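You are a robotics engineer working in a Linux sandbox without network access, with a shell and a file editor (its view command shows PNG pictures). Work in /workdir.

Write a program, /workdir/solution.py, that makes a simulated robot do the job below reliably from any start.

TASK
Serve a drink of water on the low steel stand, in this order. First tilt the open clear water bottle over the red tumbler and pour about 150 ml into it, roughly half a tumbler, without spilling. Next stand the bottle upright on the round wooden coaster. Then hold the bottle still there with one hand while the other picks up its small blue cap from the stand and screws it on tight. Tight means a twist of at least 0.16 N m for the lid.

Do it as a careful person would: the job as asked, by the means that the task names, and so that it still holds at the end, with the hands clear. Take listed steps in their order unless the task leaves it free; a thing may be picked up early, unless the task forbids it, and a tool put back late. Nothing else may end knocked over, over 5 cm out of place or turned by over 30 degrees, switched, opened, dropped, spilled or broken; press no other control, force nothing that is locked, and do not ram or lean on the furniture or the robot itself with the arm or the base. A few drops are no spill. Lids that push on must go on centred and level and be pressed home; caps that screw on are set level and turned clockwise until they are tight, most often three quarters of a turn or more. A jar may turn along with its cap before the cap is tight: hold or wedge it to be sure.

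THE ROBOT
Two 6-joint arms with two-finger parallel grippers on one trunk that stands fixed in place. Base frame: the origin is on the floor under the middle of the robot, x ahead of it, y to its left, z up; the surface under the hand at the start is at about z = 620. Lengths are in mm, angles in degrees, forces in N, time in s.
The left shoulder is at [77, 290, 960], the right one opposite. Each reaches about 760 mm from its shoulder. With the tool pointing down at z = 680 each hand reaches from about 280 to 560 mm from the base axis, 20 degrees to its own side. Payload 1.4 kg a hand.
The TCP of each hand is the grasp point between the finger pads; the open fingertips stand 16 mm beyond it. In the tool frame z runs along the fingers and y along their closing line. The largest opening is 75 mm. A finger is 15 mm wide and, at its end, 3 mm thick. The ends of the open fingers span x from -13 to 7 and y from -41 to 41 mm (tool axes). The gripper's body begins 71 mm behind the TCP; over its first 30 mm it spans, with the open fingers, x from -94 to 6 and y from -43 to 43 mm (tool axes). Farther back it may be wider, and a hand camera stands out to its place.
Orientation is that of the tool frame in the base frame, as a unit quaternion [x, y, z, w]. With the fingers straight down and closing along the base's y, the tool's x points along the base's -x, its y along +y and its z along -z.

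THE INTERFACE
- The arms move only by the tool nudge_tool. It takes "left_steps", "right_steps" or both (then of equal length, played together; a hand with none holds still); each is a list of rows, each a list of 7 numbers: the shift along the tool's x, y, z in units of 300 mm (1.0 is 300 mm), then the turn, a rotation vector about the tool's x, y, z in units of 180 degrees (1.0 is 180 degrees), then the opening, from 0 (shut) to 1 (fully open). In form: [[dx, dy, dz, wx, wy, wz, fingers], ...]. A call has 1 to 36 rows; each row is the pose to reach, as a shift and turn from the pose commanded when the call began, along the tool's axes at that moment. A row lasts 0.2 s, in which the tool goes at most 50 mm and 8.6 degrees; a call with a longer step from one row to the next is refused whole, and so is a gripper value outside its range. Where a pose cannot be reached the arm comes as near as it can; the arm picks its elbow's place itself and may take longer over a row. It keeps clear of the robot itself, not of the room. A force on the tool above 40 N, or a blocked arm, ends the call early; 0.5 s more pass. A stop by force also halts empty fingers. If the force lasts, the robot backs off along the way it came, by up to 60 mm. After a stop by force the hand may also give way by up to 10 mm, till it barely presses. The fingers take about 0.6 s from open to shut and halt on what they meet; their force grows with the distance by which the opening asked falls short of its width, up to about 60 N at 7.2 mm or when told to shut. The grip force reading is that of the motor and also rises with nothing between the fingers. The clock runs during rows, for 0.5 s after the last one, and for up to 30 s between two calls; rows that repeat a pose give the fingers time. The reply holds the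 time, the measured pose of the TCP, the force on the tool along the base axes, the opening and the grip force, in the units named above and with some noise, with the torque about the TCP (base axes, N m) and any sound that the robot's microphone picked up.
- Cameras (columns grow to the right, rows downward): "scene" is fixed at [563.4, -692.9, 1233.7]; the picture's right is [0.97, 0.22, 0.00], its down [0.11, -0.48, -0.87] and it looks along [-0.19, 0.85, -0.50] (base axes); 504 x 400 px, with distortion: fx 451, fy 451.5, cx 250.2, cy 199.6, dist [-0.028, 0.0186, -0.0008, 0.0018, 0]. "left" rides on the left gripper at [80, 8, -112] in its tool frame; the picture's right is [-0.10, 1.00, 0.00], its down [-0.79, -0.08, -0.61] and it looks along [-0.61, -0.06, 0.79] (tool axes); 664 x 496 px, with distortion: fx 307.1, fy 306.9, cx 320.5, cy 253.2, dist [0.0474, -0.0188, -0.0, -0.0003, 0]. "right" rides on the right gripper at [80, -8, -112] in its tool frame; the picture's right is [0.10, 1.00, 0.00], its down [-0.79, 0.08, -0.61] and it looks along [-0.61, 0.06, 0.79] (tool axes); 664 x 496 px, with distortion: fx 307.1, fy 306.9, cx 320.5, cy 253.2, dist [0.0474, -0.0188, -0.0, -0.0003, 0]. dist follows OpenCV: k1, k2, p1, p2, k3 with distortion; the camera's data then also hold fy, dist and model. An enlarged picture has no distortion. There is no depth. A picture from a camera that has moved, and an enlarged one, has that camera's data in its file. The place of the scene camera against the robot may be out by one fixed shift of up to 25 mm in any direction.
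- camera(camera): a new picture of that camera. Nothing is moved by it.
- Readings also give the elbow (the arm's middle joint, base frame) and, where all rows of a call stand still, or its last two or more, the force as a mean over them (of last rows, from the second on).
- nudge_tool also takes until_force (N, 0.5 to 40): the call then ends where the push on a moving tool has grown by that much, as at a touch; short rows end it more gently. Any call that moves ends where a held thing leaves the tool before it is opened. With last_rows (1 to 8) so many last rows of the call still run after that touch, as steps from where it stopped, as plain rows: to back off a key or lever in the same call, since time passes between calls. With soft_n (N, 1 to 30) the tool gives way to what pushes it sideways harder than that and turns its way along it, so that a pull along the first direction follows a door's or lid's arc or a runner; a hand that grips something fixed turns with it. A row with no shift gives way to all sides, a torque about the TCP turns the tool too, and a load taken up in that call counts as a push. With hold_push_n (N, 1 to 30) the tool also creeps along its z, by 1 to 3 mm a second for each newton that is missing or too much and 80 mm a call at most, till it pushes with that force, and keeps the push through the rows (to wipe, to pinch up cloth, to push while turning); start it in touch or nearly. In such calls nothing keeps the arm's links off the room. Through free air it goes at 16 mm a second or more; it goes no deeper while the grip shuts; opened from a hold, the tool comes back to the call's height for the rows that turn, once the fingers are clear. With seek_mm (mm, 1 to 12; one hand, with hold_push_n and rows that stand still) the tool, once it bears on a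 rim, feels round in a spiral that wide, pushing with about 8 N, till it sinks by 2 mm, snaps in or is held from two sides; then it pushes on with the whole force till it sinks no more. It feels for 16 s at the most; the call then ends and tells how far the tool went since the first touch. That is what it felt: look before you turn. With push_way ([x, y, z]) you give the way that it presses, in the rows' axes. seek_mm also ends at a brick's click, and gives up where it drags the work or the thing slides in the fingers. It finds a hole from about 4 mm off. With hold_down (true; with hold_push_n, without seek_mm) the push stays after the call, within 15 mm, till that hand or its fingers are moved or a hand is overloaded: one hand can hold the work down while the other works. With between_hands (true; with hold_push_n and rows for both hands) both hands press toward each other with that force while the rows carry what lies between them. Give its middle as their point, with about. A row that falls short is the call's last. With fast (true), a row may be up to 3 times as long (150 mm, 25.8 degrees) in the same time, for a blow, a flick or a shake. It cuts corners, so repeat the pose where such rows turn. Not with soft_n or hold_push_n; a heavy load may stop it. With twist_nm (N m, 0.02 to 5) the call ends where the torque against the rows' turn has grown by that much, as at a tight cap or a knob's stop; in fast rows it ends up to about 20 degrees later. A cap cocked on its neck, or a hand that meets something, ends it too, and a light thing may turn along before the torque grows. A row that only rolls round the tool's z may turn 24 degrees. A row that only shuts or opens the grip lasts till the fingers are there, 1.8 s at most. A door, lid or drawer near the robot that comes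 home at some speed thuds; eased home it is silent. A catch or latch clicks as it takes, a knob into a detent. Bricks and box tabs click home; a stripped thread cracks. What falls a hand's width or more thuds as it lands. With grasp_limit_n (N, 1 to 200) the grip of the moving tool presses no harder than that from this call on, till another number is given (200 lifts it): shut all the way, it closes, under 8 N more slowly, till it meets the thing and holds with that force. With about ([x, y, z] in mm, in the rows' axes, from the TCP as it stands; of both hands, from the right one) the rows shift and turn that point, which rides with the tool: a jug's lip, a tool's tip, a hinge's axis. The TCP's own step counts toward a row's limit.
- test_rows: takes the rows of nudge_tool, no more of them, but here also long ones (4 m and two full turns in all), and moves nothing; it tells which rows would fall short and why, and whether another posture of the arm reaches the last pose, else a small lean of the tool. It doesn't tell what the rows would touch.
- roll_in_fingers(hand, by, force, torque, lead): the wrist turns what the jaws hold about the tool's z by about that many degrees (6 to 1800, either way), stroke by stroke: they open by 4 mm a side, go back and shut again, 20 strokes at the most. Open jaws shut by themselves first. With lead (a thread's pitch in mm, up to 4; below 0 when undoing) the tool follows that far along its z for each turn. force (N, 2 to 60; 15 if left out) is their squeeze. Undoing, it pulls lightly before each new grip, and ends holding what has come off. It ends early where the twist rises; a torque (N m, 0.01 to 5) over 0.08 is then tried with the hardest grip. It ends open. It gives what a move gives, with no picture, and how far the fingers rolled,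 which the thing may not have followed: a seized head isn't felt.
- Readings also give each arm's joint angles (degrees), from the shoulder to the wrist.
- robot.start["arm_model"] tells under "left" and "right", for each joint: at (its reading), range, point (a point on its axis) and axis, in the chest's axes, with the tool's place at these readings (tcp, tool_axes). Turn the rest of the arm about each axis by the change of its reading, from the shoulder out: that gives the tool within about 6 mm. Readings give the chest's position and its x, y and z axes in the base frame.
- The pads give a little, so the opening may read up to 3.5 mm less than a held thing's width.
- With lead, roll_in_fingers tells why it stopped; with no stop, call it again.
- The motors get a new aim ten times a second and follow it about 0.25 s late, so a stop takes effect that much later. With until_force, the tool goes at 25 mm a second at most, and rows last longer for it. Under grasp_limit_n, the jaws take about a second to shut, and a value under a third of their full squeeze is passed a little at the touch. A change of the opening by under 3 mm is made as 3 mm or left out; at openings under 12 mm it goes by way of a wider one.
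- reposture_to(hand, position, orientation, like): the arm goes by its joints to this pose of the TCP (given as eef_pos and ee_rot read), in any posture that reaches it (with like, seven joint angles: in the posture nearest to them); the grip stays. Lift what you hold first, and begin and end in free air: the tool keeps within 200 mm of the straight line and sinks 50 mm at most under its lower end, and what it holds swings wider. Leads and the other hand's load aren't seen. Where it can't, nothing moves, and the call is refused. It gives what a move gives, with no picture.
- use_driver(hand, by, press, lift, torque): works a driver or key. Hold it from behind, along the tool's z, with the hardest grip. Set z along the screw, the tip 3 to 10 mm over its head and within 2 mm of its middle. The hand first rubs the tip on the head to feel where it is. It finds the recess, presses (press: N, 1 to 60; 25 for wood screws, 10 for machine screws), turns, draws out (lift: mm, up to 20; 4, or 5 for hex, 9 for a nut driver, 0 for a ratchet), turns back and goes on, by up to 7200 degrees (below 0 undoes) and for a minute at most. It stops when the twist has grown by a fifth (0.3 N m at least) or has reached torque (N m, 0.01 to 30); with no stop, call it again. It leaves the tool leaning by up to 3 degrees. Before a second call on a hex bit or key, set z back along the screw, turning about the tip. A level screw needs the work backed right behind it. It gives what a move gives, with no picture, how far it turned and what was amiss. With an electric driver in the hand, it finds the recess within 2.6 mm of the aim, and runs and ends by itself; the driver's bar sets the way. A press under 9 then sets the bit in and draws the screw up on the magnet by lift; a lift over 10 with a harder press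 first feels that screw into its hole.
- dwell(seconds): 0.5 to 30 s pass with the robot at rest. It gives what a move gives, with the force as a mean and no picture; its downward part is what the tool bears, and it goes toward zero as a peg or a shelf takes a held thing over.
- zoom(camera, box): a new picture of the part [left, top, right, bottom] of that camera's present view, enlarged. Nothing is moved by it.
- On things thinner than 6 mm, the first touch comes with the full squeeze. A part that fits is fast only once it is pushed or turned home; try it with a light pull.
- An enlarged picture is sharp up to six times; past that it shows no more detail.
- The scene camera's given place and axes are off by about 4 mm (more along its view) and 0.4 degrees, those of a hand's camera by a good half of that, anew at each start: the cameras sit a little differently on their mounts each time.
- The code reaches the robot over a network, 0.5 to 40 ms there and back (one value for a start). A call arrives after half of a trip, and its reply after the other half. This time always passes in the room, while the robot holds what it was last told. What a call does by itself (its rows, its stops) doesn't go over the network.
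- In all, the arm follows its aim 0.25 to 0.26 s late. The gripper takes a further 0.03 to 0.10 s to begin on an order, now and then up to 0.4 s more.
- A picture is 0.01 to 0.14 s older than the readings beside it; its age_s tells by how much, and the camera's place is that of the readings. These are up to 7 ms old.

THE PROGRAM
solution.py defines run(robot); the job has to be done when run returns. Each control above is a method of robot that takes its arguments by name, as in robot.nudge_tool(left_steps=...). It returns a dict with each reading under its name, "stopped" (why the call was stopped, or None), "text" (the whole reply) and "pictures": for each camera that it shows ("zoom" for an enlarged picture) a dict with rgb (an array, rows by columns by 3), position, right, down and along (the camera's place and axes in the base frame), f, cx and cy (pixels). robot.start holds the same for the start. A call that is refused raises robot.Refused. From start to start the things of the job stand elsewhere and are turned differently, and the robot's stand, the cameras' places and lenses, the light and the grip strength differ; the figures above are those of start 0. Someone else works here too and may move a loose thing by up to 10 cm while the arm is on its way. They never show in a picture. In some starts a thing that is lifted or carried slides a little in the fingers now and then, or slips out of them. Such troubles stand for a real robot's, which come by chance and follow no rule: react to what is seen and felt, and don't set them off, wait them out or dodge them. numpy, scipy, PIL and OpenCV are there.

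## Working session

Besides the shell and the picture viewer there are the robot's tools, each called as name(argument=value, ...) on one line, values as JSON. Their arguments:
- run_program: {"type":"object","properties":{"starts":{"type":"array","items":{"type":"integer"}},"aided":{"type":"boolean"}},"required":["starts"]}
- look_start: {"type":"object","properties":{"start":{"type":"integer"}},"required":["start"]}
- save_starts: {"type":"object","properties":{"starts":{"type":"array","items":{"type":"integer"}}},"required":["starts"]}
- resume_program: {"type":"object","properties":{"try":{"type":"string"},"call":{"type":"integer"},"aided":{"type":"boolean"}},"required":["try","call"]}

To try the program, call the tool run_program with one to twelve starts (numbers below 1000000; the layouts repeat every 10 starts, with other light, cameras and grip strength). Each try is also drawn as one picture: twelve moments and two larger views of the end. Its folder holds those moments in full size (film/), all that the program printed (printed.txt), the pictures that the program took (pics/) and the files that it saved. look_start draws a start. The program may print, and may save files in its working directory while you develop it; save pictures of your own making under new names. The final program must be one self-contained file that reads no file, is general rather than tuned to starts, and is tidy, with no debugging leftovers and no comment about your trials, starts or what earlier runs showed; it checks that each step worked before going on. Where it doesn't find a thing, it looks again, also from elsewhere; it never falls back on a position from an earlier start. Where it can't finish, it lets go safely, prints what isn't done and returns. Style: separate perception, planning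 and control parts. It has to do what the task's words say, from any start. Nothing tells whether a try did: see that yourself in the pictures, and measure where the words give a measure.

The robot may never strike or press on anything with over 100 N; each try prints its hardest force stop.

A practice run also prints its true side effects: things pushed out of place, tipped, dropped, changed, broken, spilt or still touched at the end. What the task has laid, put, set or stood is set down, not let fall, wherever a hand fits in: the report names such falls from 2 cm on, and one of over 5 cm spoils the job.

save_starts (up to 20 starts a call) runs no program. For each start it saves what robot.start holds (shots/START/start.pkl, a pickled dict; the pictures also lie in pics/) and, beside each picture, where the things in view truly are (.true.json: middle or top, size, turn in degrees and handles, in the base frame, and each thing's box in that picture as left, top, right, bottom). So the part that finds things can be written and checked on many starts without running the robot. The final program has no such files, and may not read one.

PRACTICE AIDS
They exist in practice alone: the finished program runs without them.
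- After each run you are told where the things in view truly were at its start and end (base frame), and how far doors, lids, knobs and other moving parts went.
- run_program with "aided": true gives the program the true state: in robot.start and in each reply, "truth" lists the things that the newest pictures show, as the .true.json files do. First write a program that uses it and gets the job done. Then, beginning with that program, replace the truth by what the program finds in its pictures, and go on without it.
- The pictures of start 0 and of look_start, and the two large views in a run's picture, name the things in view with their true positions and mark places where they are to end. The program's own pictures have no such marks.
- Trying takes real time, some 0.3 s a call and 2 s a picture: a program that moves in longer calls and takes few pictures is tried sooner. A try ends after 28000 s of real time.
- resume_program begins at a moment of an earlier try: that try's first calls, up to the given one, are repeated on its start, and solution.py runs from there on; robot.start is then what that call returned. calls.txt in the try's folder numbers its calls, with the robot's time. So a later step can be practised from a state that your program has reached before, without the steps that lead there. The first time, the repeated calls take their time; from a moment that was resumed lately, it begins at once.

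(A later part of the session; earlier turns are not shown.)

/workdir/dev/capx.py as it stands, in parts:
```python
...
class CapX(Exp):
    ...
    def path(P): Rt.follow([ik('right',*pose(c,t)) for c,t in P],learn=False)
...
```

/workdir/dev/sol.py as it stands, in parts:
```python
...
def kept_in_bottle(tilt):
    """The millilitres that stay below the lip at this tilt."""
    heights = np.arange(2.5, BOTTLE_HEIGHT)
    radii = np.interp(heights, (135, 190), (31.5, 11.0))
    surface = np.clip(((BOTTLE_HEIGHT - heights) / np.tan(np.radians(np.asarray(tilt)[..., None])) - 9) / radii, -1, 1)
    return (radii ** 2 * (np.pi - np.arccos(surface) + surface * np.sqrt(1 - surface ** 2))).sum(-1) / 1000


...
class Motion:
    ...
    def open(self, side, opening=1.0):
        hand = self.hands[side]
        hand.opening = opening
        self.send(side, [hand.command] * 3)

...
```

```bash
cd /workdir && cat src/f_job.py
```

```text
# ======================================================================================
# The job
# ======================================================================================

class Job:
    """The steps in their order; each one checks its result and tries again where that is safe."""

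    LOOKOUTS = [
        ("right", shift(380, -200, 960) @ spin(2, 35) @ aimed(65)),
        ("left", shift(380, 230, 960) @ spin(2, -25) @ aimed(62)),
        ("right", shift(340, -120, 900) @ spin(2, 60) @ aimed(55)),
        ("left", shift(400, 230, 930) @ spin(2, 10) @ aimed(55)),
        ("right", shift(430, -220, 930) @ spin(2, 0) @ aimed(72)),
        ("left", shift(330, 200, 990) @ spin(2, -10) @ aimed(85)),
        ("right", shift(520, -180, 920) @ spin(2, 70) @ aimed(60)),
    ]
    BOTTLE_GRIP_N, CAP_GRIP_N = 55, 28
    FULL_WEIGHT_N = 5.0
    MOUTH = BOTTLE_HEIGHT - 2.7     # where the cap's edge rests on the neck before it slips over

    def __init__(self, robot):
        self.hands = {side: Hand(side, robot.start) for side in SIDES}
        self.scene = Scene(self.hands)
        self.eyes = Eyes(robot, self.scene)
        self.planner = Planner(self.scene)
        self.motion = Motion(robot, self.scene, self.planner)
        self.poured = 0.0

    # ---- finding and reaching ----

    def find(self, names, sides=SIDES, at_least=1):
        """Look from one lookout after another until these things have been seen."""
        missing = set(names)
        for count, (side, pose) in enumerate([lookout for lookout in self.LOOKOUTS if lookout[0] in sides], 1):
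            self.motion.travel(side, pose)
            missing -= self.eyes.look(side, anywhere=missing)
            if not missing and count >= at_least:
                self.planner.note_places()
                return
        raise Trouble(f"the {' and the '.join(sorted(missing))} cannot be found")

    def reach(self, side, name, plan):
        """Bring the open hand to a thing through the planned stages, looking before each; gives the last pose."""
        scene, motion = self.scene, self.motion
        for _ in range(6):
            stages = plan()
            passed = [shift(*scene.foot(name)) @ stages[0]]
            motion.travel(side, passed[0])
            for index in range(1, len(stages)):
                seen = name in self.eyes.look(side, closely=[name])
                ahead = shift(*scene.foot(name)) @ stages[index - 1:]
                astray = length(origin(ahead[0]) - origin(scene.tool(side))) > (30 if index == 1 else 15)
                if not seen or astray or self.planner.slack(side, ahead[1:], [name]).min() < -3:
                    break
                passed.append(ahead[1])
                motion.settle(side, passed[-1], step=15)
            else:
                return passed[-1]
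            for pose in reversed(passed[:-1]):
                motion.line(side, pose, step=15)
            if not seen:
                self.find([name], [side] if name == "cap" else SIDES)
        raise Trouble(f"the {side} hand cannot get to the {name}")

    def carry(self, name, pose, **how):
        """Bring a carried thing straight to a pose."""
        self.motion.settle(self.scene.holder[name], pose, about=self.scene.local(name), **how)

    def tool_for(self, name, pose):
        return pose @ invert(self.scene.local(name))

    def watch(self, name, heights, elevations, plan):
        """Place the right camera to see a thing, clear of the left hand's poses that plan gives last."""
        for _ in range(4):
            planned, foot = plan(), self.scene.foot(name)
            self.motion.travel("right", self.planner.viewpoint(name, heights, elevations, planned[-1]))
            if name not in self.eyes.look("right", closely=[name]):
                self.find([name], ["right"])
            elif length(self.scene.foot(name) - foot) < 25:
                return planned
        raise Trouble(f"the {name} cannot be kept in view")

    def check_stays(self, name):
        """Look at the bottle in the left hand, then from the right at it and at the thing it is brought to."""
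        foot = self.scene.foot(name)
        self.eyes.look("left", names=["bottle"])
        seen = self.eyes.look("right", closely=[name, "bottle"], names=[name, "bottle"])
        return name in seen and length(self.scene.foot(name) - foot) < 20

    # ---- the bottle ----

    def take_bottle(self):
        scene, motion, hand = self.scene, self.motion, self.hands["left"]
        motion.open("left")
        grip = self.reach("left", "bottle", self.planner.bottle_stages)
        if not 52 < motion.shut("left", self.BOTTLE_GRIP_N) < 68:
            raise Stopped("the fingers missed the bottle")
        scene.attach("bottle", "left")
        self.eyes.look("left", names=["bottle"])
        hand.lift_at = transform(scene.local("bottle"), [(0, 0, 88)])[0]
        motion.bear("left", self.FULL_WEIGHT_N - self.poured / 100, shift(z=1) @ scene.tool("left"))
        foot = shift(*scene.foot("bottle")[:2]) @ spin(2, bearing(grip[:3, 2]))
        for height in (TABLE + 20, CARRY_HEIGHT):
            self.carry("bottle", shift(z=height) @ foot, tries=1, step=10)
            self.eyes.look("left", names=["bottle"])

    def pour(self):
        scene, motion = self.scene, self.motion

        def tilt_to(start, end, degrees_a_row):
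            tilts = start + (end - start) * eased(max(2, int(1.5 * abs(end - start) / degrees_a_row)))
            motion.follow("left", self.tool_for("bottle", pouring(scene.foot("tumbler"), direction, twist, tilts)))
            return end

        for _ in range(4):
            direction, twist, _ = self.watch("tumbler", (60, 30, 170), (18, 13, 24), self.planner.pour)
            motion.travel("left", self.tool_for("bottle", pouring(scene.foot("tumbler"), direction, twist, 0)))
            if self.check_stays("tumbler"):
                tilt = tilt_to(0, 48, 3)
                if self.check_stays("tumbler"):
                    break
                tilt_to(tilt, 0, 3)
        else:
            raise Trouble("the bottle cannot be brought over the tumbler")
        tilt = tilt_to(tilt, 56, 2)
        self.check_stays("tumbler")
        gauge = Gauge(self.eyes, "right")
        while self.poured < SERVING_ML - 5 and tilt < 96:
            portion = np.clip(0.8 * (SERVING_ML - self.poured), 8, 35)
            tilt = tilt_to(tilt, tilt_that_keeps(kept_in_bottle(tilt) - portion), 0.5)
            motion.wait(5)
            wet, measured = gauge.read()
            self.poured = measured or self.poured + wet * (portion if self.poured else portion / 2)
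            self.hands["left"].lift = self.FULL_WEIGHT_N - self.poured / 100
            note("pour", tilt, wet, measured, self.poured)
            self.check_stays("tumbler")
        tilt = tilt_to(tilt, tilt - 12, 3)
        motion.wait(3)
        self.poured = gauge.read()[1] or self.poured
        tilt_to(tilt, 0, 3)
        print(f"Poured about {self.poured:.0f} ml.")

    def set_bottle_down(self):
        scene, motion = self.scene, self.motion

        def place(height=0.0):
            return shift(*scene.foot("coaster")[:2], COASTER_TOP + height) @ spin(2, azimuth)

        def plan():
            nonlocal azimuth
            azimuth, hold = self.planner.standing_on(origin(place()))
            return hold, self.tool_for("bottle", place(np.array([CARRY_HEIGHT - COASTER_TOP, 20, 5])))

        azimuth = 0.0
        for _ in range(4):
            hold, _ = self.watch("coaster", (20, 80), (28, 20, 38), plan)
            motion.travel("left", self.tool_for("bottle", place(CARRY_HEIGHT - COASTER_TOP)))
            if self.check_stays("coaster"):
                self.carry("bottle", place(15), step=10)
                if self.check_stays("coaster"):
                    break
                self.carry("bottle", shift(z=CARRY_HEIGHT - COASTER_TOP - 15) @ scene.pose("bottle"), tries=1)
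        else:
            raise Trouble("the bottle cannot be brought over the coaster")
        self.carry("bottle", place(7), step=4, tries=2)
        self.let_bottle_stand(place())
        self.eyes.look("right", closely=["bottle"], names=["coaster", "bottle"])
        note("stood", scene.foot("bottle") - scene.foot("coaster"))
        if length((scene.foot("bottle") - scene.foot("coaster"))[:2]) > 13:
            raise Stopped("the bottle is off the coaster's middle")
        self.eyes.look("left", names=["bottle"])
        motion.settle("left", shift(*scene.foot("bottle")) @ spin(2, azimuth) @ hold, step=6, turn=2)
        if not 52 < motion.shut("left", self.BOTTLE_GRIP_N) < 68:
            raise Stopped("the fingers missed the bottle")
        self.hands["left"].lift_at = np.zeros(3)
        motion.bear("left", -8)

    def let_bottle_stand(self, place):
        """Lower the bottle the last bit, let what it stands on take its weight, and open the fingers."""
        tool = self.tool_for("bottle", place)
        self.motion.line("left", tool, step=4, in_contact=True)
        self.motion.bear("left", 0, tool)
        self.scene.stand("bottle", origin(place)[2], 4)
        self.motion.open("left")

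    # ---- the cap ----

    def take_cap(self):
        scene, motion, hand = self.scene, self.motion, self.hands["right"]
        motion.open("right", 0.7)
        above = self.reach("right", "cap", lambda: self.planner.cap_stages()[:-1])
        for depth in (8, 13, 17):
            motion.line("right", shift(z=-depth) @ above, in_contact=True)
        if not 27 < motion.shut("right", self.CAP_GRIP_N) < 35:
            raise Stopped("the fingers missed the cap")
        scene.attach("cap", "right")
        motion.line("right", shift(z=35) @ above, step=12)
        self.eyes.look("right", closely=["cap"], names=["cap"])

    def neck(self, azimuth, height=0.0):
        return shift(*self.scene.foot("bottle")) @ shift(z=self.MOUTH + height) @ spin(2, azimuth)

    def sight_neck(self):
        """Measure the cap and the neck in one enlarged picture; gives the cap's offset from the mouth."""
        self.eyes.look_at_neck("right")
        return self.scene.foot("cap") - origin(self.neck(0))

    def seat_cap(self, azimuth):
        """Hook the cap's near edge over the neck, push it across with a wiggle, and bring it level."""
        scene, motion, hand = self.scene, self.motion, self.hands["right"]

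        def cap_at(ahead, aside, up, tilt):
            return mouth @ shift(ahead, aside, up) @ spin(1, -np.asarray(tilt, float))

        def wiggle(width, rows, fading):
            row = np.arange(rows)
            return width * np.sin(row * np.pi / 4) * np.minimum(1, (rows - 1 - row) / fading)

        for _ in range(8):
            self.sight_neck()
            self.carry("cap", self.neck(azimuth, 10), within=1.0, step=8)
            note("above", self.sight_neck())
            mouth, hand.lift_at = self.neck(azimuth), origin(scene.local("cap"))
            self.carry("cap", cap_at(-3, 0, 5, 7), tries=2)
            motion.line("right", cap_at(-3, 0, -2, 7), step=3, about=scene.local("cap"), in_contact=True)
            hand.lift = -1.5
            across = cap_at(np.interp(range(36), (0, 16), (-3, 5)), wiggle(4, 36, 12), -2, 7)
            level = cap_at(np.interp(range(24), (16, 23), (5, 2)), wiggle(2, 24, 8), -3, np.interp(range(24), (0, 14), (7, 0)))
            for poses in (across, level):
                motion.follow("right", self.tool_for("cap", poses), in_contact=True)
            offset = self.sight_neck()
            note("seat", offset, lean(scene.pose("cap")))
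            if offset[2] < -4 and length(offset[:2]) < 4:
                return
            hand.lift = 0
            motion.line("right", shift(z=12) @ scene.tool("right"), step=5, in_contact=True)
        raise Trouble("the cap does not go on the neck")

    def screw_cap(self, azimuth):
        """Turn the seated cap clockwise, stroke by stroke, until the twist rises."""
        scene, motion, hand = self.scene, self.motion, self.hands["right"]
        grip, centre = scene.local("cap"), scene.foot("cap")
        angles, free_running = np.linspace(0, STROKE, 6)[1:], []

        def turn_to(angle, **how):
            motion.line("right", shift(*centre) @ spin(2, azimuth - angle), about=grip, **how)

        for stroke in range(12):
            hand.lift, twists = -2, []
            for angle in angles:
                turn_to(angle, in_contact=True)
                twists.append(hand.twist)
                usual = np.median([earlier[len(twists) - 1] for earlier in free_running] or [0.1])
                if hand.twist - usual > 0.33:
                    note("tight", stroke, twists, self.sight_neck())
                    return
            note("stroke", twists, (origin(scene.tool("right") @ grip) - centre))
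            free_running.append(twists)
            hand.lift = 0
            turn_to(STROKE, in_contact=True)
            centre[2] = origin(scene.tool("right") @ grip)[2]
            motion.open("right", 0.53)
            turn_to(0)
            motion.settle("right", shift(*centre) @ spin(2, azimuth), tries=2, about=grip)
            motion.shut("right", self.CAP_GRIP_N)
        raise Trouble("the cap does not get tight")

    def fit_cap(self):
        azimuth = self.planner.stroke_start()
        self.motion.travel("right", self.tool_for("cap", self.neck(azimuth, 30)))
        self.eyes.look("right", closely=["bottle"])
        self.seat_cap(azimuth)
        self.screw_cap(azimuth)

    def clear_hands(self):
        scene, motion = self.scene, self.motion
        motion.bear("right", 0)
        motion.open("right", 0.7)
        del scene.anchor["cap"], scene.holder["cap"]
        motion.line("right", shift(z=30) @ scene.tool("right") @ shift(z=-40), step=12)
        motion.bear("left", 0)
        motion.open("left")
        tool = scene.tool("left")
        motion.line("left", shift(*(-70 * unit(tool[:3, 2] * (1, 1, 0)))) @ shift(z=10) @ tool, step=12)
        for side, pose in self.LOOKOUTS[:2]:
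            motion.travel(side, pose)

    def run(self):
        self.find(THINGS, at_least=2)
        self.take_bottle()
        self.pour()
        self.set_bottle_down()
        self.take_cap()
        self.fit_cap()
        self.clear_hands()


def note(*_):
    pass


def run(robot):
    Job(robot).run()
```

```bash
cd /workdir && ls runs | tail -15; ls runs/031_start3 | head -20; ls runs/031_start3/pics | tail -30; grep -n -A60 "screw the cap on" runs/031_start3/log.txt | cut -c1-200 | head -50; echo; grep -n -A60 "screw the cap on" runs/031_start8/log.txt | cut -c1-200 | head -40
```

```text
026_start10
027_start10
028_start10
029_start10
030_start10
031_start0
031_start1
031_start2
031_start3
031_start4
031_start5
031_start6
031_start7
031_start8
031_start9
calls.txt
film
film.png
log.txt
pics
printed.txt
solution.py
141_left.json
141_left.png
150_right.json
150_right.png
151_zoom.json
151_zoom.png
156_right.json
156_right.png
157_zoom.json
157_zoom.png
166_right.json
166_right.png
167_zoom.json
167_zoom.png
171_right.json
171_right.png
172_zoom.json
172_zoom.png
173_right.json
173_right.png
174_zoom.json
174_zoom.png
178_right.json
178_right.png
179_zoom.json
179_zoom.png
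186_right.json
186_right.png
187_zoom.json
187_zoom.png
50:  144 plan screw the cap on [35] 
51-  152   look#151 r bot[ 1 -1  0] cap[-3  3 -3]6/2 miss:coa,tum [-0.8 -7.2 -5.9  0.3  5.4  1.9]
52-  155 above [ 1.9 -1.5 10.2]
53-  172   NECK MISSED
54-  172 seat [-0.7  0.6 -7.5] 0.53
55-  178 stroke [0.06 0.04 0.08 0.10 0.10] [-0.4  1.   6.7]
56-  193 stroke [0.10 0.09 0.09 0.09 0.10] [-7.5  6.3  4.6]
57-  209 stroke [0.02 0.08 0.06 0.05 0.10] [-9.8  4.5  1.5]
58-  225 stroke [0.04 0.07 0.11 0.12 0.09] [-9.9  1.1  2.4]
59-  241 stroke [0.04 0.06 0.08 0.06 0.08] [-11.9   1.1  -1.4]
60-  256 stroke [0.02 0.04 0.06 0.09 0.09] [-12.2  -0.1  -0.1]
61-  273 stroke [0.04 0.07 0.07 0.09 0.12] [-11.5   0.4  -0.3]
62-  288 stroke [0.06 0.08 0.04 0.12 0.06] [-11.5  -2.1  -2.9]
63-  303 stroke [0.06 0.11 0.03 0.11 0.11] [-12.7  -0.7  -3.2]
64-  320 stroke [0.02 0.05 0.10 0.10 0.10] [-12.2  -0.7  -1.4]
65-  335 stroke [0.06 0.08 0.08 0.09 0.07] [-12.1  -2.4  -2.8]
66-  351 stroke [0.05 0.08 0.05 0.07 0.07] [-11.   -1.3  -3.5]
67-  361 Traceback (most recent call last):
68-  File "solution.py", line 1420, in run
69-    try: Job(_Spy(robot)).run(); note('END')
70-         ~~~~~~~~~~~~~~~~~~~~^^
71-  File "solution.py", line 1369, in run
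72-    self.fit_cap()
73-    ~~~~~~~~~~~~^^
74-  File "solution.py", line 1348, in fit_cap
75-    self.screw_cap(azimuth)
76-    ~~~~~~~~~~~~~~^^^^^^^^^
77-  File "solution.py", line 1341, in screw_cap
78-    raise Trouble("the cap does not get tight")
79-<run_path>.Trouble: the cap does not get tight
80-

47:  148 plan screw the cap on [36] 
48-  154   look#149 r bot[-1 -2  1] cap[-2  0 -1]2/4 miss:coa,tum [-0.8  0.8 -6.8 -1.8  4.   0.5]
49-  158 above [-0.6 -1.7  9. ]
50-  173 seat [-0.8  0.8 -5.4] 1.05
51-  179 stroke [0.08 0.09 0.09 0.08 0.17] [-6.6  3.   5.1]
52-  194 stroke [0.10 0.12 0.06 0.11 0.11] [-5.8  4.5  2.7]
53-  208 stroke [0.10 0.07 0.09 0.08 0.14] [-5.7  4.8  5.2]
54-  224 stroke [0.04 0.04 0.07 0.08 0.12] [-4.7  3.   4.3]
55-  240 stroke [0.07 0.08 0.12 0.09 0.09] [-4.5  1.4  0.2]
56-  256 stroke [0.05 0.10 0.06 0.10 0.07] [-5.9  0.6 -0.2]
57-  272 stroke [0.06 0.10 0.07 0.10 0.06] [-5.9 -0.8 -0.7]
58-  288 stroke [0.09 0.08 0.04 0.03 0.10] [-5.5  0.1 -1.3]
59-  304 stroke [0.08 0.06 0.06 0.07 0.11] [-7.7 -0.4 -1.4]
60-  319 stroke [0.07 0.09 0.06 0.09 0.12] [-7.  -0.2 -1.5]
61-  335 stroke [0.08 0.10 0.13 0.06 0.09] [-6.9  0.3 -0.1]
62-  350 stroke [0.06 0.06 0.08 0.06 0.08] [-6.3 -0.3 -1. ]
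63-  360 Traceback (most recent call last):
64-  File "solution.py", line 1420, in run
65-    try: Job(_Spy(robot)).run(); note('END')
66-         ~~~~~~~~~~~~~~~~~~~~^^
67-  File "solution.py", line 1369, in run
68-    self.fit_cap()
69-    ~~~~~~~~~~~~^^
70-  File "solution.py", line 1348, in fit_cap
71-    self.screw_cap(azimuth)
72-    ~~~~~~~~~~~~~~^^^^^^^^^
73-  File "solution.py", line 1341, in screw_cap
74-    raise Trouble("the cap does not get tight")
75-<run_path>.Trouble: the cap does not get tight
76-
```

```bash
cd /workdir && for s in 0 2 4 6 9; do echo == $s; grep -A60 "screw the cap on" runs/031_start$s/log.txt | cut -c1-160 | head -24; done; cat dev/mont.py; cat dev/dbg.py | head -60
```

```text
== 0
  144 plan screw the cap on [35] 
  150   look#141 r bot[ 4 -3  0] cap[ 4 -2 -2]1/1 miss:coa,tum [ 4.8 -4.4  0.4 -0.5 -0.2  0.1]
  152 above [-0.3 -0.7 10.2]
  168 seat [ 0.6 -1.  -4.7] 0.86
  174 stroke [0.09 0.08 0.05 0.08 0.12] [ 1.2  0.9 -1.1]
  189 stroke [0.06 0.14 0.08 0.08 0.08] [ 2.5  0.9 -1.5]
  203 stroke [0.09 0.08 0.03 0.11 0.06] [ 3.   1.6 -1.3]
  218 stroke [0.04 0.09 0.09 0.10 0.09] [ 2.3  1.3 -2.9]
  232 stroke [0.08 0.08 0.09 0.06 0.10] [ 1.8  1.6 -1.3]
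  246 tight 5 [0.24 0.34 0.73] [-0.5 -0.6 -8. ]
  265 END
== 2
  143 plan screw the cap on [32] arm3
  149   look#159 r bot[3 0 0] cap[ 3  4 -4]7/0 miss:coa,tum [  0.6  -3.6 -11.2   1.    1.7   1.1]
  152 above [ 0.5 -0.1 12.1]
  168 seat [-0.3  0.  -5.2] 0.47
  173 stroke [0.10 0.08 0.14 0.06 0.13] [-4.2  1.5 -0.5]
  189 stroke [0.05 0.12 0.11 0.10 0.14] [-3.8  2.2  0.5]
  204 stroke [0.08 0.12 0.12 0.12 0.13] [-3.3  1.7  1.2]
  220 stroke [0.15 0.10 0.07 0.12 0.13] [-5.5 -0.3 -2.1]
  235 stroke [0.12 0.12 0.10 0.11 0.15] [-4.3  1.5  0.2]
  250 tight 5 [0.24 0.35 0.44 0.66] [-1.1 -0.1 -8.6]
  268 END
== 4
  154 plan screw the cap on [22] arm19
  160   look#162 r bot[ 4 -5 -1] cap[ 4 -6 -6]1/1 miss:coa,tum [ 1.8 -3.5  3.2  1.1 -3.6  0.5]
  162 above [ 1.3  3.3 13.2]
  179 seat [ 2.7  1.4 -7.1] 1.39
  185 stroke [0.11 0.03 0.12 0.14 0.06] [-3.8 -5.1 -0.6]
  199 stroke [0.13 0.11 0.11 0.14 0.11] [-3.1 -5.7 -0.2]
  214 stroke [0.12 0.18 0.14 0.17 0.09] [-2.2 -6.   1.3]
  228 stroke [0.10 0.10 0.12 0.15 0.11] [-3.2 -5.1  0.3]
  243 stroke [0.12 0.16 0.11 0.07 0.08] [-3.7 -5.5 -1. ]
  258   NECK MISSED
  258 tight 5 [0.05 0.25 0.32 0.39 0.54] [ 2.5 -0.4 -5.5]
  277 END
== 6
  160 plan screw the cap on [32] arm19
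  167   look#170 r tum[-2  0  0] bot[-1 -2  0] cap[ 0 -5 -2]3/1 miss:coa [-2.7 -1.4  3.5  1.3 -0.7 -2.4]
  169 above [ 0.4  0.6 10.6]
  185 seat [ 0.3 -2.  -4.8] 0.68
  191 stroke [0.06 0.07 0.08 0.14 0.10] [-1.4 -1.6 -8. ]
  205 stroke [0.10 0.08 0.10 0.13 0.16] [ 0.7 -2.8 -7.4]
  220 stroke [0.06 0.10 0.08 0.12 0.13] [ 0.5 -0.6 -9.7]
  235 stroke [0.10 0.09 0.10 0.15 0.19] [ 1.3 -0.7 -7.9]
  249 stroke [0.18 0.11 0.37 0.29 0.13] [ 2.1  1.8 -6.7]
  265 stroke [0.19 0.15 0.35 0.30 0.29] [ 5.5  4.5 -3.6]
  280   NECK MISSED
  280 tight 6 [0.26 0.33 0.39 0.60] [  5.6   2.5 -48.8]
  297 END
== 9
  162 plan screw the cap on [35] 
  169   look#171 r tum[-1 -4 -1] bot[ 0 -3  0] cap[ 2 -6 -1]4/1 miss:coa [ 5.   4.6 -1.9  1.6 -0.4 -3.7]
  172 above [-1.5  1.4 12.4]
  188 seat [ 0.6 -1.3 -4.6] 1.31
  194 stroke [0.07 0.09 0.12 0.08 0.11] [-3.4  1.6 -5.5]
  208 stroke [0.06 0.06 0.07 0.13 0.03] [-1.2  3.  -5.8]
  223 stroke [0.08 0.09 0.11 0.10 0.09] [-3.2  2.1 -5.2]
  237 stroke [0.08 0.08 0.08 0.08 0.09] [-2.5  1.4 -7.1]
  251 stroke [0.07 0.09 0.09 0.09 0.22] [-3.   1.5 -5.7]
  262 tight 5 [0.27 0.36 0.52] [  0.9   8.4 -17.1]
  282 END
import sys
from PIL import Image, ImageDraw
# usage: mont.py out cols width files...
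out,cols,w=sys.argv[1],int(sys.argv[2]),int(sys.argv[3]); fs=sys.argv[4:]
h=int(w*0.76); rows=(len(fs)+cols-1)//cols
M=Image.new('RGB',(w*cols,h*rows))
for i,f in enumerate(fs):
    im=Image.open(f).convert('RGB'); s=min(w/im.width,h/im.height); im=im.resize((int(im.width*s),int(im.height*s)),Image.LANCZOS)
    ImageDraw.Draw(im).text((3,3),'/'.join(f.split('/')[-3::2]),fill=(255,255,0))
    M.paste(im,((i%cols)*w,(i//cols)*h))
M.save(out)
from sol import *
def draw(sc,view,names=None,scale=1,edges=True):
    im=cv2.resize(view.image.clip(0,255).astype(np.uint8),None,fx=scale,fy=scale,interpolation=cv2.INTER_CUBIC).copy()
    for n in names or sc.anchor:
        if n not in sc.anchor: continue
        pose=sc.in_view(view,n)
        for part in SHAPES[n]:
            if view.shows(pose,part,40):
                for p in outline(view,pose,part,48)[1]: cv2.circle(im,tuple(int(x) for x in np.clip((p+.5)*scale,-9999,9999)),1,(0,255,0),-1)
    return im[...,::-1].copy()
```

```bash
cd /workdir && ls runs/031_start3/film runs/031_start8/film | head -30; ls runs/031_start8/pics | tail -12; python3 dev/mont.py /tmp/m1.png 3 560 runs/031_start3/pics/{157,167,172,174,179,187}_zoom.png; tail -20 runs/031_start3/calls.txt | cut -c1-150 | head -3; sed -n 148,200p runs/031_start3/calls.txt | cut -c1-100
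```

```text
runs/031_start3/film:
00_0s.png
01_19s.png
02_50s.png
03_73s.png
04_93s.png
05_113s.png
06_143s.png
07_175s.png
08_210s.png
09_251s.png
10_314s.png
11_361s.png

runs/031_start8/film:
00_0s.png
01_19s.png
02_43s.png
03_62s.png
04_85s.png
05_116s.png
06_137s.png
07_177s.png
08_210s.png
09_250s.png
10_315s.png
11_360s.png
172_right.json
172_right.png
173_zoom.json
173_zoom.png
177_right.json
177_right.png
178_zoom.json
178_zoom.png
184_right.json
184_right.png
185_zoom.json
185_zoom.png
271 331.4 s nudge_tool
272 332.6 s nudge_tool
273 333.7 s nudge_tool
148 148.5 s nudge_tool
149 152.0 s nudge_tool
150 152.0 s camera
151 152.1 s zoom
152 152.2 s camera
153 152.2 s zoom
154 153.8 s nudge_tool
155 154.6 s nudge_tool
156 155.3 s nudge_tool
157 155.3 s camera
158 155.4 s zoom
159 156.5 s nudge_tool
160 157.2 s nudge_tool
161 158.5 s nudge_tool
162 166.3 s nudge_tool
163 171.6 s nudge_tool
164 171.7 s camera
165 171.7 s zoom
166 173.0 s nudge_tool
167 174.1 s nudge_tool
168 175.3 s nudge_tool
169 176.4 s nudge_tool
170 177.6 s nudge_tool
171 178.3 s nudge_tool
172 179.6 s nudge_tool
173 183.2 s nudge_tool
174 183.9 s nudge_tool
175 187.2 s nudge_tool
176 188.4 s nudge_tool
177 189.5 s nudge_tool
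178 190.7 s nudge_tool
179 192.0 s nudge_tool
180 193.3 s nudge_tool
181 194.1 s nudge_tool
182 195.4 s nudge_tool
183 199.1 s nudge_tool
184 199.8 s nudge_tool
185 202.9 s nudge_tool
186 204.1 s nudge_tool
187 205.4 s nudge_tool
188 206.6 s nudge_tool
189 207.7 s nudge_tool
190 209.0 s nudge_tool
191 209.8 s nudge_tool
192 211.1 s nudge_tool
193 214.7 s nudge_tool
194 215.4 s nudge_tool
195 216.1 s nudge_tool
196 219.3 s nudge_tool
197 220.4 s nudge_tool
198 221.5 s nudge_tool
199 222.7 s nudge_tool
200 223.8 s nudge_tool
```

View /tmp/m1.png

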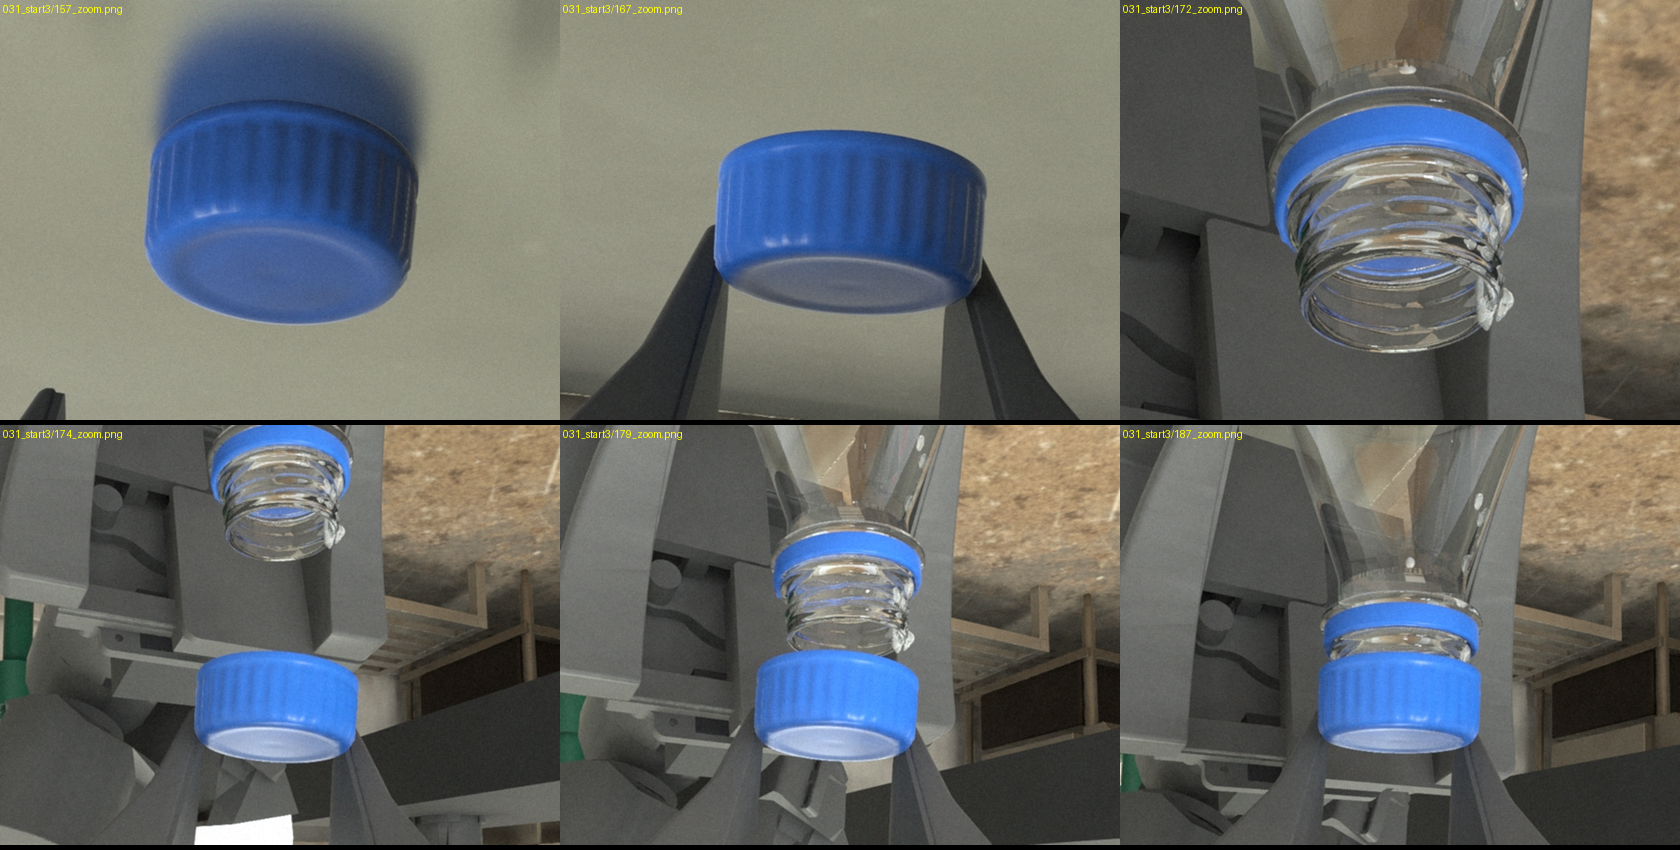

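View /workdir/runs/031_start3/film.png

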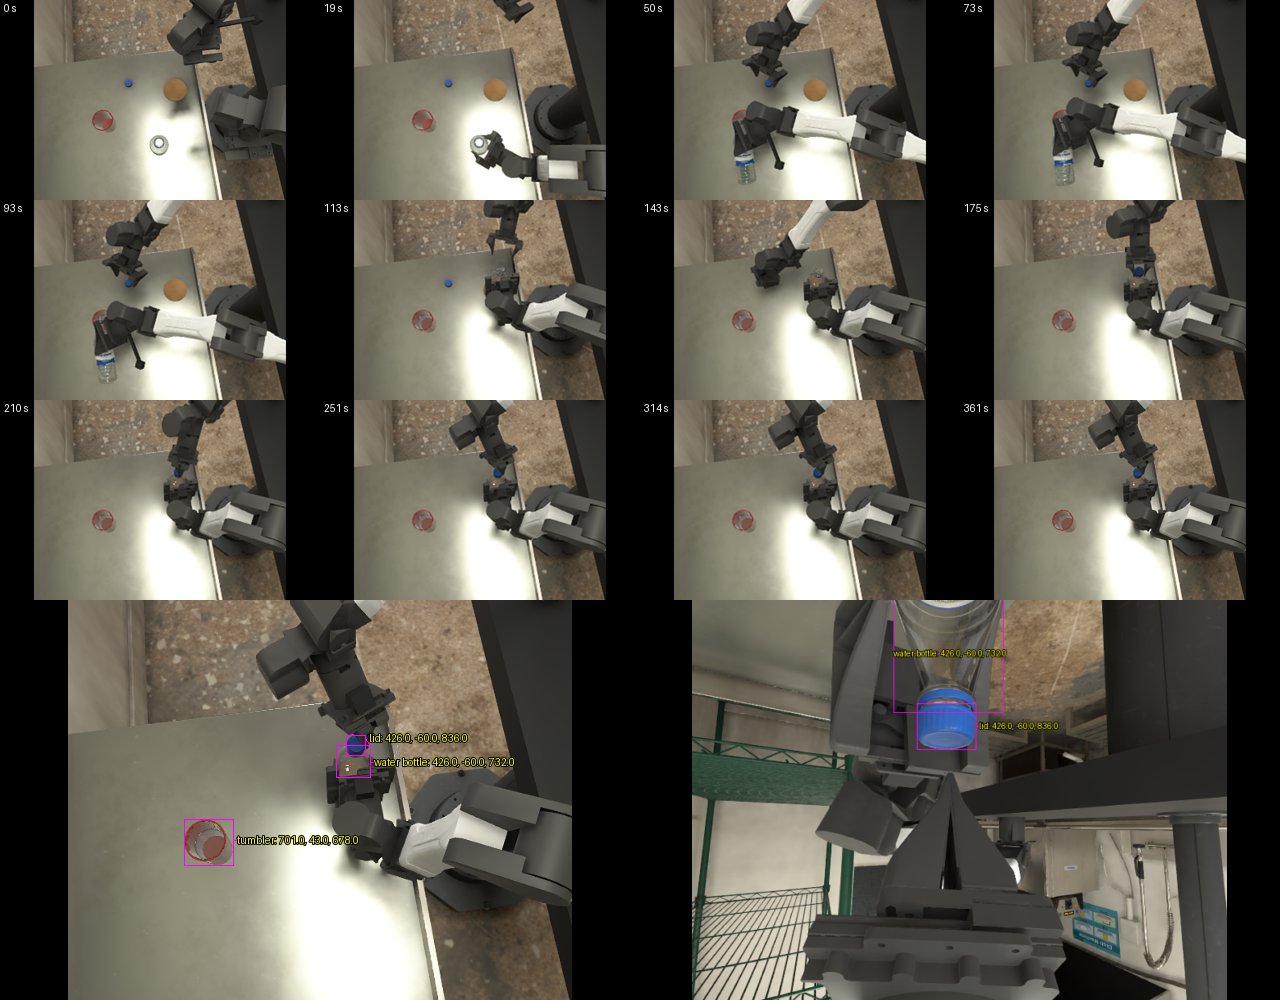

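```bash
cd /workdir && cat > /tmp/p.py <<'E'
import sys,glob,re
sys.path.insert(0,'dev')
from sol import *
for d in sorted(glob.glob('runs/03[01]_*')):
    out=[]
    for l in open(d+'/log.txt'):
        w=l.split()
        if len(w)>2 and w[1]=='pour':
            t=float(w[2]); m=None if w[4]=='None' else float(w[4])
            out.append('%.0f:%s%s'%(t,'w' if w[3]=='True' else 'd', '' if m is None else '%.0f(%.0f)'%(m,m+kept_in_bottle(t))))
    print(d[5:],' '.join(out), [l.strip() for l in open(d+'/printed.txt') if 'Poured' in l])
print([(t,int(kept_in_bottle(t))) for t in range(50,96,4)])
E
python3 /tmp/p.py; cut -c1-220 runs/031_start7/log.txt | head -24; cut -c1-220 runs/031_start5/log.txt | head -32
```

```text
030_start10 72:w 76:w65(497) 79:w88(485) 81:w115(477) 82:w151(485) ['Poured about 155 ml.']
031_start0 72:w 76:w 79:w100(497) 81:w123(485) 82:w159(500) ['Poured about 164 ml.']
031_start1 72:w61(528) 76:w58(490) 79:w91(488) 81:w139(501) 81:w164(517) ['Poured about 163 ml.']
031_start2 72:w66(533) 76:w 79:w 80:w89(475) 81:w139(490) 82:w152(494) ['Poured about 155 ml.']
031_start3 72:w68(535) 76:w61(493) 79:w106(503) 81:w139(501) 81:w159(512) ['Poured about 158 ml.']
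031_start4 72:w67(535) 76:w68(500) 79:w 81:w82(444) 83:w126(453) 83:w134(442) 84:w155(450) ['Poured about 157 ml.']
031_start5  []
031_start6 72:w64(531) 76:w66(498) 79:w64(461) 81:w100(462) 83:w132(459) 83:w137(450) 84:w147(449) ['Poured about 148 ml.']
031_start7  []
031_start8 72:w57(524) 76:w63(495) 79:w106(503) 81:w154(516) ['Poured about 155 ml.']
031_start9 72:w48(515) 76:w50(482) 79:w80(477) 81:w117(479) 82:w141(476) 82:w139(467) 83:w137(457) 83:w175(484) ['Poured about 137 ml.']
[(50, 503), (54, 502), (58, 501), (62, 498), (66, 491), (70, 477), (74, 454), (78, 413), (82, 338), (86, 247), (90, 155), (94, 72)]
    3   look#3 r coa[12 -5  0] tum[16 -6  0] bot[12 -7  1] cap[13 -3  0] miss: [ 0.3 -0.  -1.  -1.7  1.   1. ]
    7   look#5 l coa[7 1 0] tum[7 1 0] bot[4 2 0] cap[ 9 -1  0] miss: [ 1.2 -0.9  0.5 -0.6 -1.  -1.3]
    8 plan grasp the bottle [18] 
   10   look#10 l coa[6 2 0] bot[1 3 1] cap[8 2 0] miss:tum [ 2.2 -1.4  1.1 -0.9 -0.7 -1.6]
   14   look#15 l coa[5 2 0] bot[2 2 1] miss:tum,cap [ 2.6 -0.8  1.6 -0.9 -0.5 -1.3]
   16   look#20 l coa[4 1 0] bot[2 1 1] miss:tum,cap [ 3.1  0.6  2.  -0.7 -0.4 -1.3]
   19 shut left 58.80
   19   look#23 l bot[ 3  0 -1]0/2 miss: [ 3.   0.6  1.9 -0.7 -0.4 -1.3]
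   23 STOP nudge_tool stopped in row 3 (left hand): the held thing left the tool; the commanded pose is now the measured one | time_s: 22.6 left_eef_pos: [567.2, 201.8, 788.5] left_ee_rot: [0.114, 0.755, -0.09, 0.639] le
   23 Traceback (most recent call last):
  File "solution.py", line 1420, in run
    try: Job(_Spy(robot)).run(); note('END')
         ~~~~~~~~~~~~~~~~~~~~^^
  File "solution.py", line 1365, in run
    self.take_bottle()
    ~~~~~~~~~~~~~~~~^^
  File "solution.py", line 1179, in take_bottle
    self.carry("bottle", shift(z=height) @ foot, tries=1, step=10)
    ~~~~~~~~~~^^^^^^^^^^^^^^^^^^^^^^^^^^^^^^^^^^^^^^^^^^^^^^^^^^^^
  File "solution.py", line 1142, in carry
    self.motion.settle(self.scene.holder[name], pose, about=self.scene.local(name), **how)
    ~~~~~~~~~~~~~~~~~~^^^^^^^^^^^^^^^^^^^^^^^^^^^^^^^^^^^^^^^^^^^^^^^^^^^^^^^^^^^^^^^^^^^^
  File "solution.py", line 1045, in settle
    self.line(side, goal, about=about, **pace)
    3   look#3 r coa[-2 10  0] tum[-3 15 -1] bot[-5  9  1] cap[ 1 13  0] miss: [ 0.6  0.6 -3.2  0.1  4.   0.3]
    7   look#5 l coa[7 3 0] tum[10  0  0] bot[5 4 1] cap[8 2 0] miss: [-1.   4.   3.3  1.2 -3.8 -1.8]
    8 plan grasp the bottle [28] 
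   14   look#10 l bot[5 4 1] miss:coa,tum,cap [-0.6  2.4 -4.9  2.6  1.8 -3.2]
   16   look#14 l bot[5 2 1] miss:coa,tum,cap [-1.   3.6 -6.7  2.4  2.  -3.8]
   18   look#19 l bot[4 2 1] miss:coa,tum,cap [-0.2  3.7 -5.9  2.4  2.1 -4. ]
   22 shut left 60.60
   22   look#23 l bot[ 3  3 -2]0/1 miss: [-0.2  3.5 -5.4  2.4  2.1 -4. ]
   25   look#27 l bot[4 2 0]0/0 miss: [-0.2  3.4 -5.3  2.4  2.1 -4. ]
   27   look#29 l bot[ 4  2 -1]1/1 miss: [-0.2  3.2 -5.1  2.4  2.1 -4. ]
   27 plan pour [205] tum12
   27 plan watch the tumbler [102] 
   30   look#32 r coa[3 6 0] tum[2 4 0] bot[ 3  1 -1]1/0 miss:cap [ 4.5 -3.2 -8.9  0.5  4.9  2.4]
   36   look#34 l bot[11 -1 -9]7/1 miss: [-0.7  1.6 -2.6  2.2  2.  -4.1]
   36   look#38 r tum[ 5  0 -1] bot[ 5  3 -2]7/5 miss: [ 5.3 -5.5 -8.2  0.9  5.1  2.8]
   42   look#40 l bot[ 4 -3  1]48/47 miss: [-4.7  3.7  2.7  2.  -0.8 -3.5]
   42   look#44 r tum[ 4  0 -1] bot[5 0 0]48/48 miss: [ 5.8 -6.4 -7.8  0.7  5.2  2.6]
   44   look#46 l bot[ 7 -1  0]56/56 miss: [-3.7  6.2  1.4  1.6 -2.5 -2.2]
   44   look#50 r tum[ 5 -1 -1] bot[6 0 0]56/55 miss: [ 6.  -6.7 -7.4  0.6  5.3  2.7]
   44 Traceback (most recent call last):
  File "solution.py", line 1420, in run
    try: Job(_Spy(robot)).run(); note('END')
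         ~~~~~~~~~~~~~~~~~~~~^^
  File "solution.py", line 1366, in run
    self.pour()
    ~~~~~~~~~^^
  File "solution.py", line 1205, in pour
    tilt = tilt_to(tilt, tilt_that_keeps(kept_in_bottle(tilt) - portion), 0.5)
  File "solution.py", line 1187, in tilt_to
    motion.follow("left", self.tool_for("bottle", pouring(scene.foot("tumbler"), direction, twist, tilts)))
    ~~~~~~~~~~~~~^^^^^^^^^^^^^^^^^^^^^^^^^^^^^^^^^^^^^^^^^^^^^^^^^^^^^^^^^^^^^^^^^^^^^^^^^^^^^^^^^^^^^^^^^^
  File "solution.py", line 1018, in follow
```

```bash
cd /workdir && grep -A12 "set the bottle" runs/031_start1/log.txt | cut -c1-150 | head -14; grep STOP runs/031_start7/log.txt | cut -c150-700; cat runs/031_start7/printed.txt | head; ls runs/031_start1/pics | grep png | tail -22 | tr '\n' ' '
```

```text
   99 plan set the bottle down [7 0] 
   99 plan watch the coaster [73] 
  102   look#100 r coa[4 4 0] tum[-1  5  0] cap[3 4 0] miss:bot [-0.1 -2.3  3.4  0.3  1.3  0.9]
  110   look#103 l bot[-1 -4  2]1/1 miss: [ 0.3  0.9 -3.4 -1.  -1.8 -3.1]
  110   look#107 r coa[4 4 0] bot[-1 -3  2]1/1 miss: [ 0.1 -2.4  3.2  0.3  1.3  0.9]
  114   look#111 l bot[-2 -4  3]1/0 miss: [-0.1  1.3 -3.3 -1.1 -1.7 -3.5]
  114   look#115 r bot[-2  0  3]1/1 miss:coa [-0.4 -3.5  3.2  0.3  1.3  0.9]
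  115 plan set the bottle down [7 0] 
  115 plan watch the coaster [73] 
  116   look#119 r coa[4 3 0] tum[-1  6  0] bot[ 0 -2  3]1/1 cap[4 5 0] miss: [-1.3 -2.9  3.5  0.6  1.4  0.9]
  117   look#121 l bot[ 0 -2  2]1/1 miss: [ 0.9  2.8 -3.8 -2.7 -2.  -3.5]
  117   look#125 r coa[3 4 0] bot[ 0 -4  2]1/0 miss: [-1.4 -2.2  3.3  0.7  1.4  0.9]
  120   look#128 l bot[ 0 -2  3]1/0 miss: [ 1.1  1.1 -2.8 -3.2 -1.8 -3.7]
  120   look#132 r bot[-1  1  3]1/0 miss:coa [-1.1 -3.   3.3  0.7  1.4  0.9]
pos: [567.2, 201.8, 788.5] left_ee_rot: [0.114, 0.755, -0.09, 0.639] left_ft_force: [-2.3, 0.5, 0.4] left_torque: [-0.07, -0.04, 0.04] left_grip_width: 38.5 left_gripper_force: 52.8 left_joint angles: [8.6, 53.2, 0.0, 127.6, -81.1, 82.0, -1.9] left_elbow: [289.1, 265.0, 1118.0]
FAILED Stopped('the left arm was stopped: stopped in row 3 (left hand): the held thing left the tool; the commanded pose is now the measured one')
155_left.png 156_right.png 157_zoom.png 158_zoom.png 159_zoom.png 164_left.png 165_right.png 166_zoom.png 167_zoom.png 168_zoom.png 171_right.png 172_zoom.png 174_left.png 175_right.png 176_zoom.png 177_zoom.png 178_zoom.png 181_left.png 182_right.png 183_zoom.png 184_zoom.png 185_zoom.png 
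```

```bash
cd /workdir && python3 dev/mont.py /tmp/m1.png 3 500 runs/031_start1/pics/{175_right,176_zoom,182_right}.png runs/031_start7/film/11*.png runs/031_start7/pics/$(ls runs/031_start7/pics | grep png | tail -1) runs/031_start3/pics/$(ls runs/031_start3/pics | grep left.png | tail -2 | head -1); cat runs/031_start7/calls.txt | tail -5
```

```text
22 19.4 s nudge_tool
23 19.5 s camera
24 20.3 s nudge_tool
25 21.1 s nudge_tool
26 22.6 s nudge_tool
```

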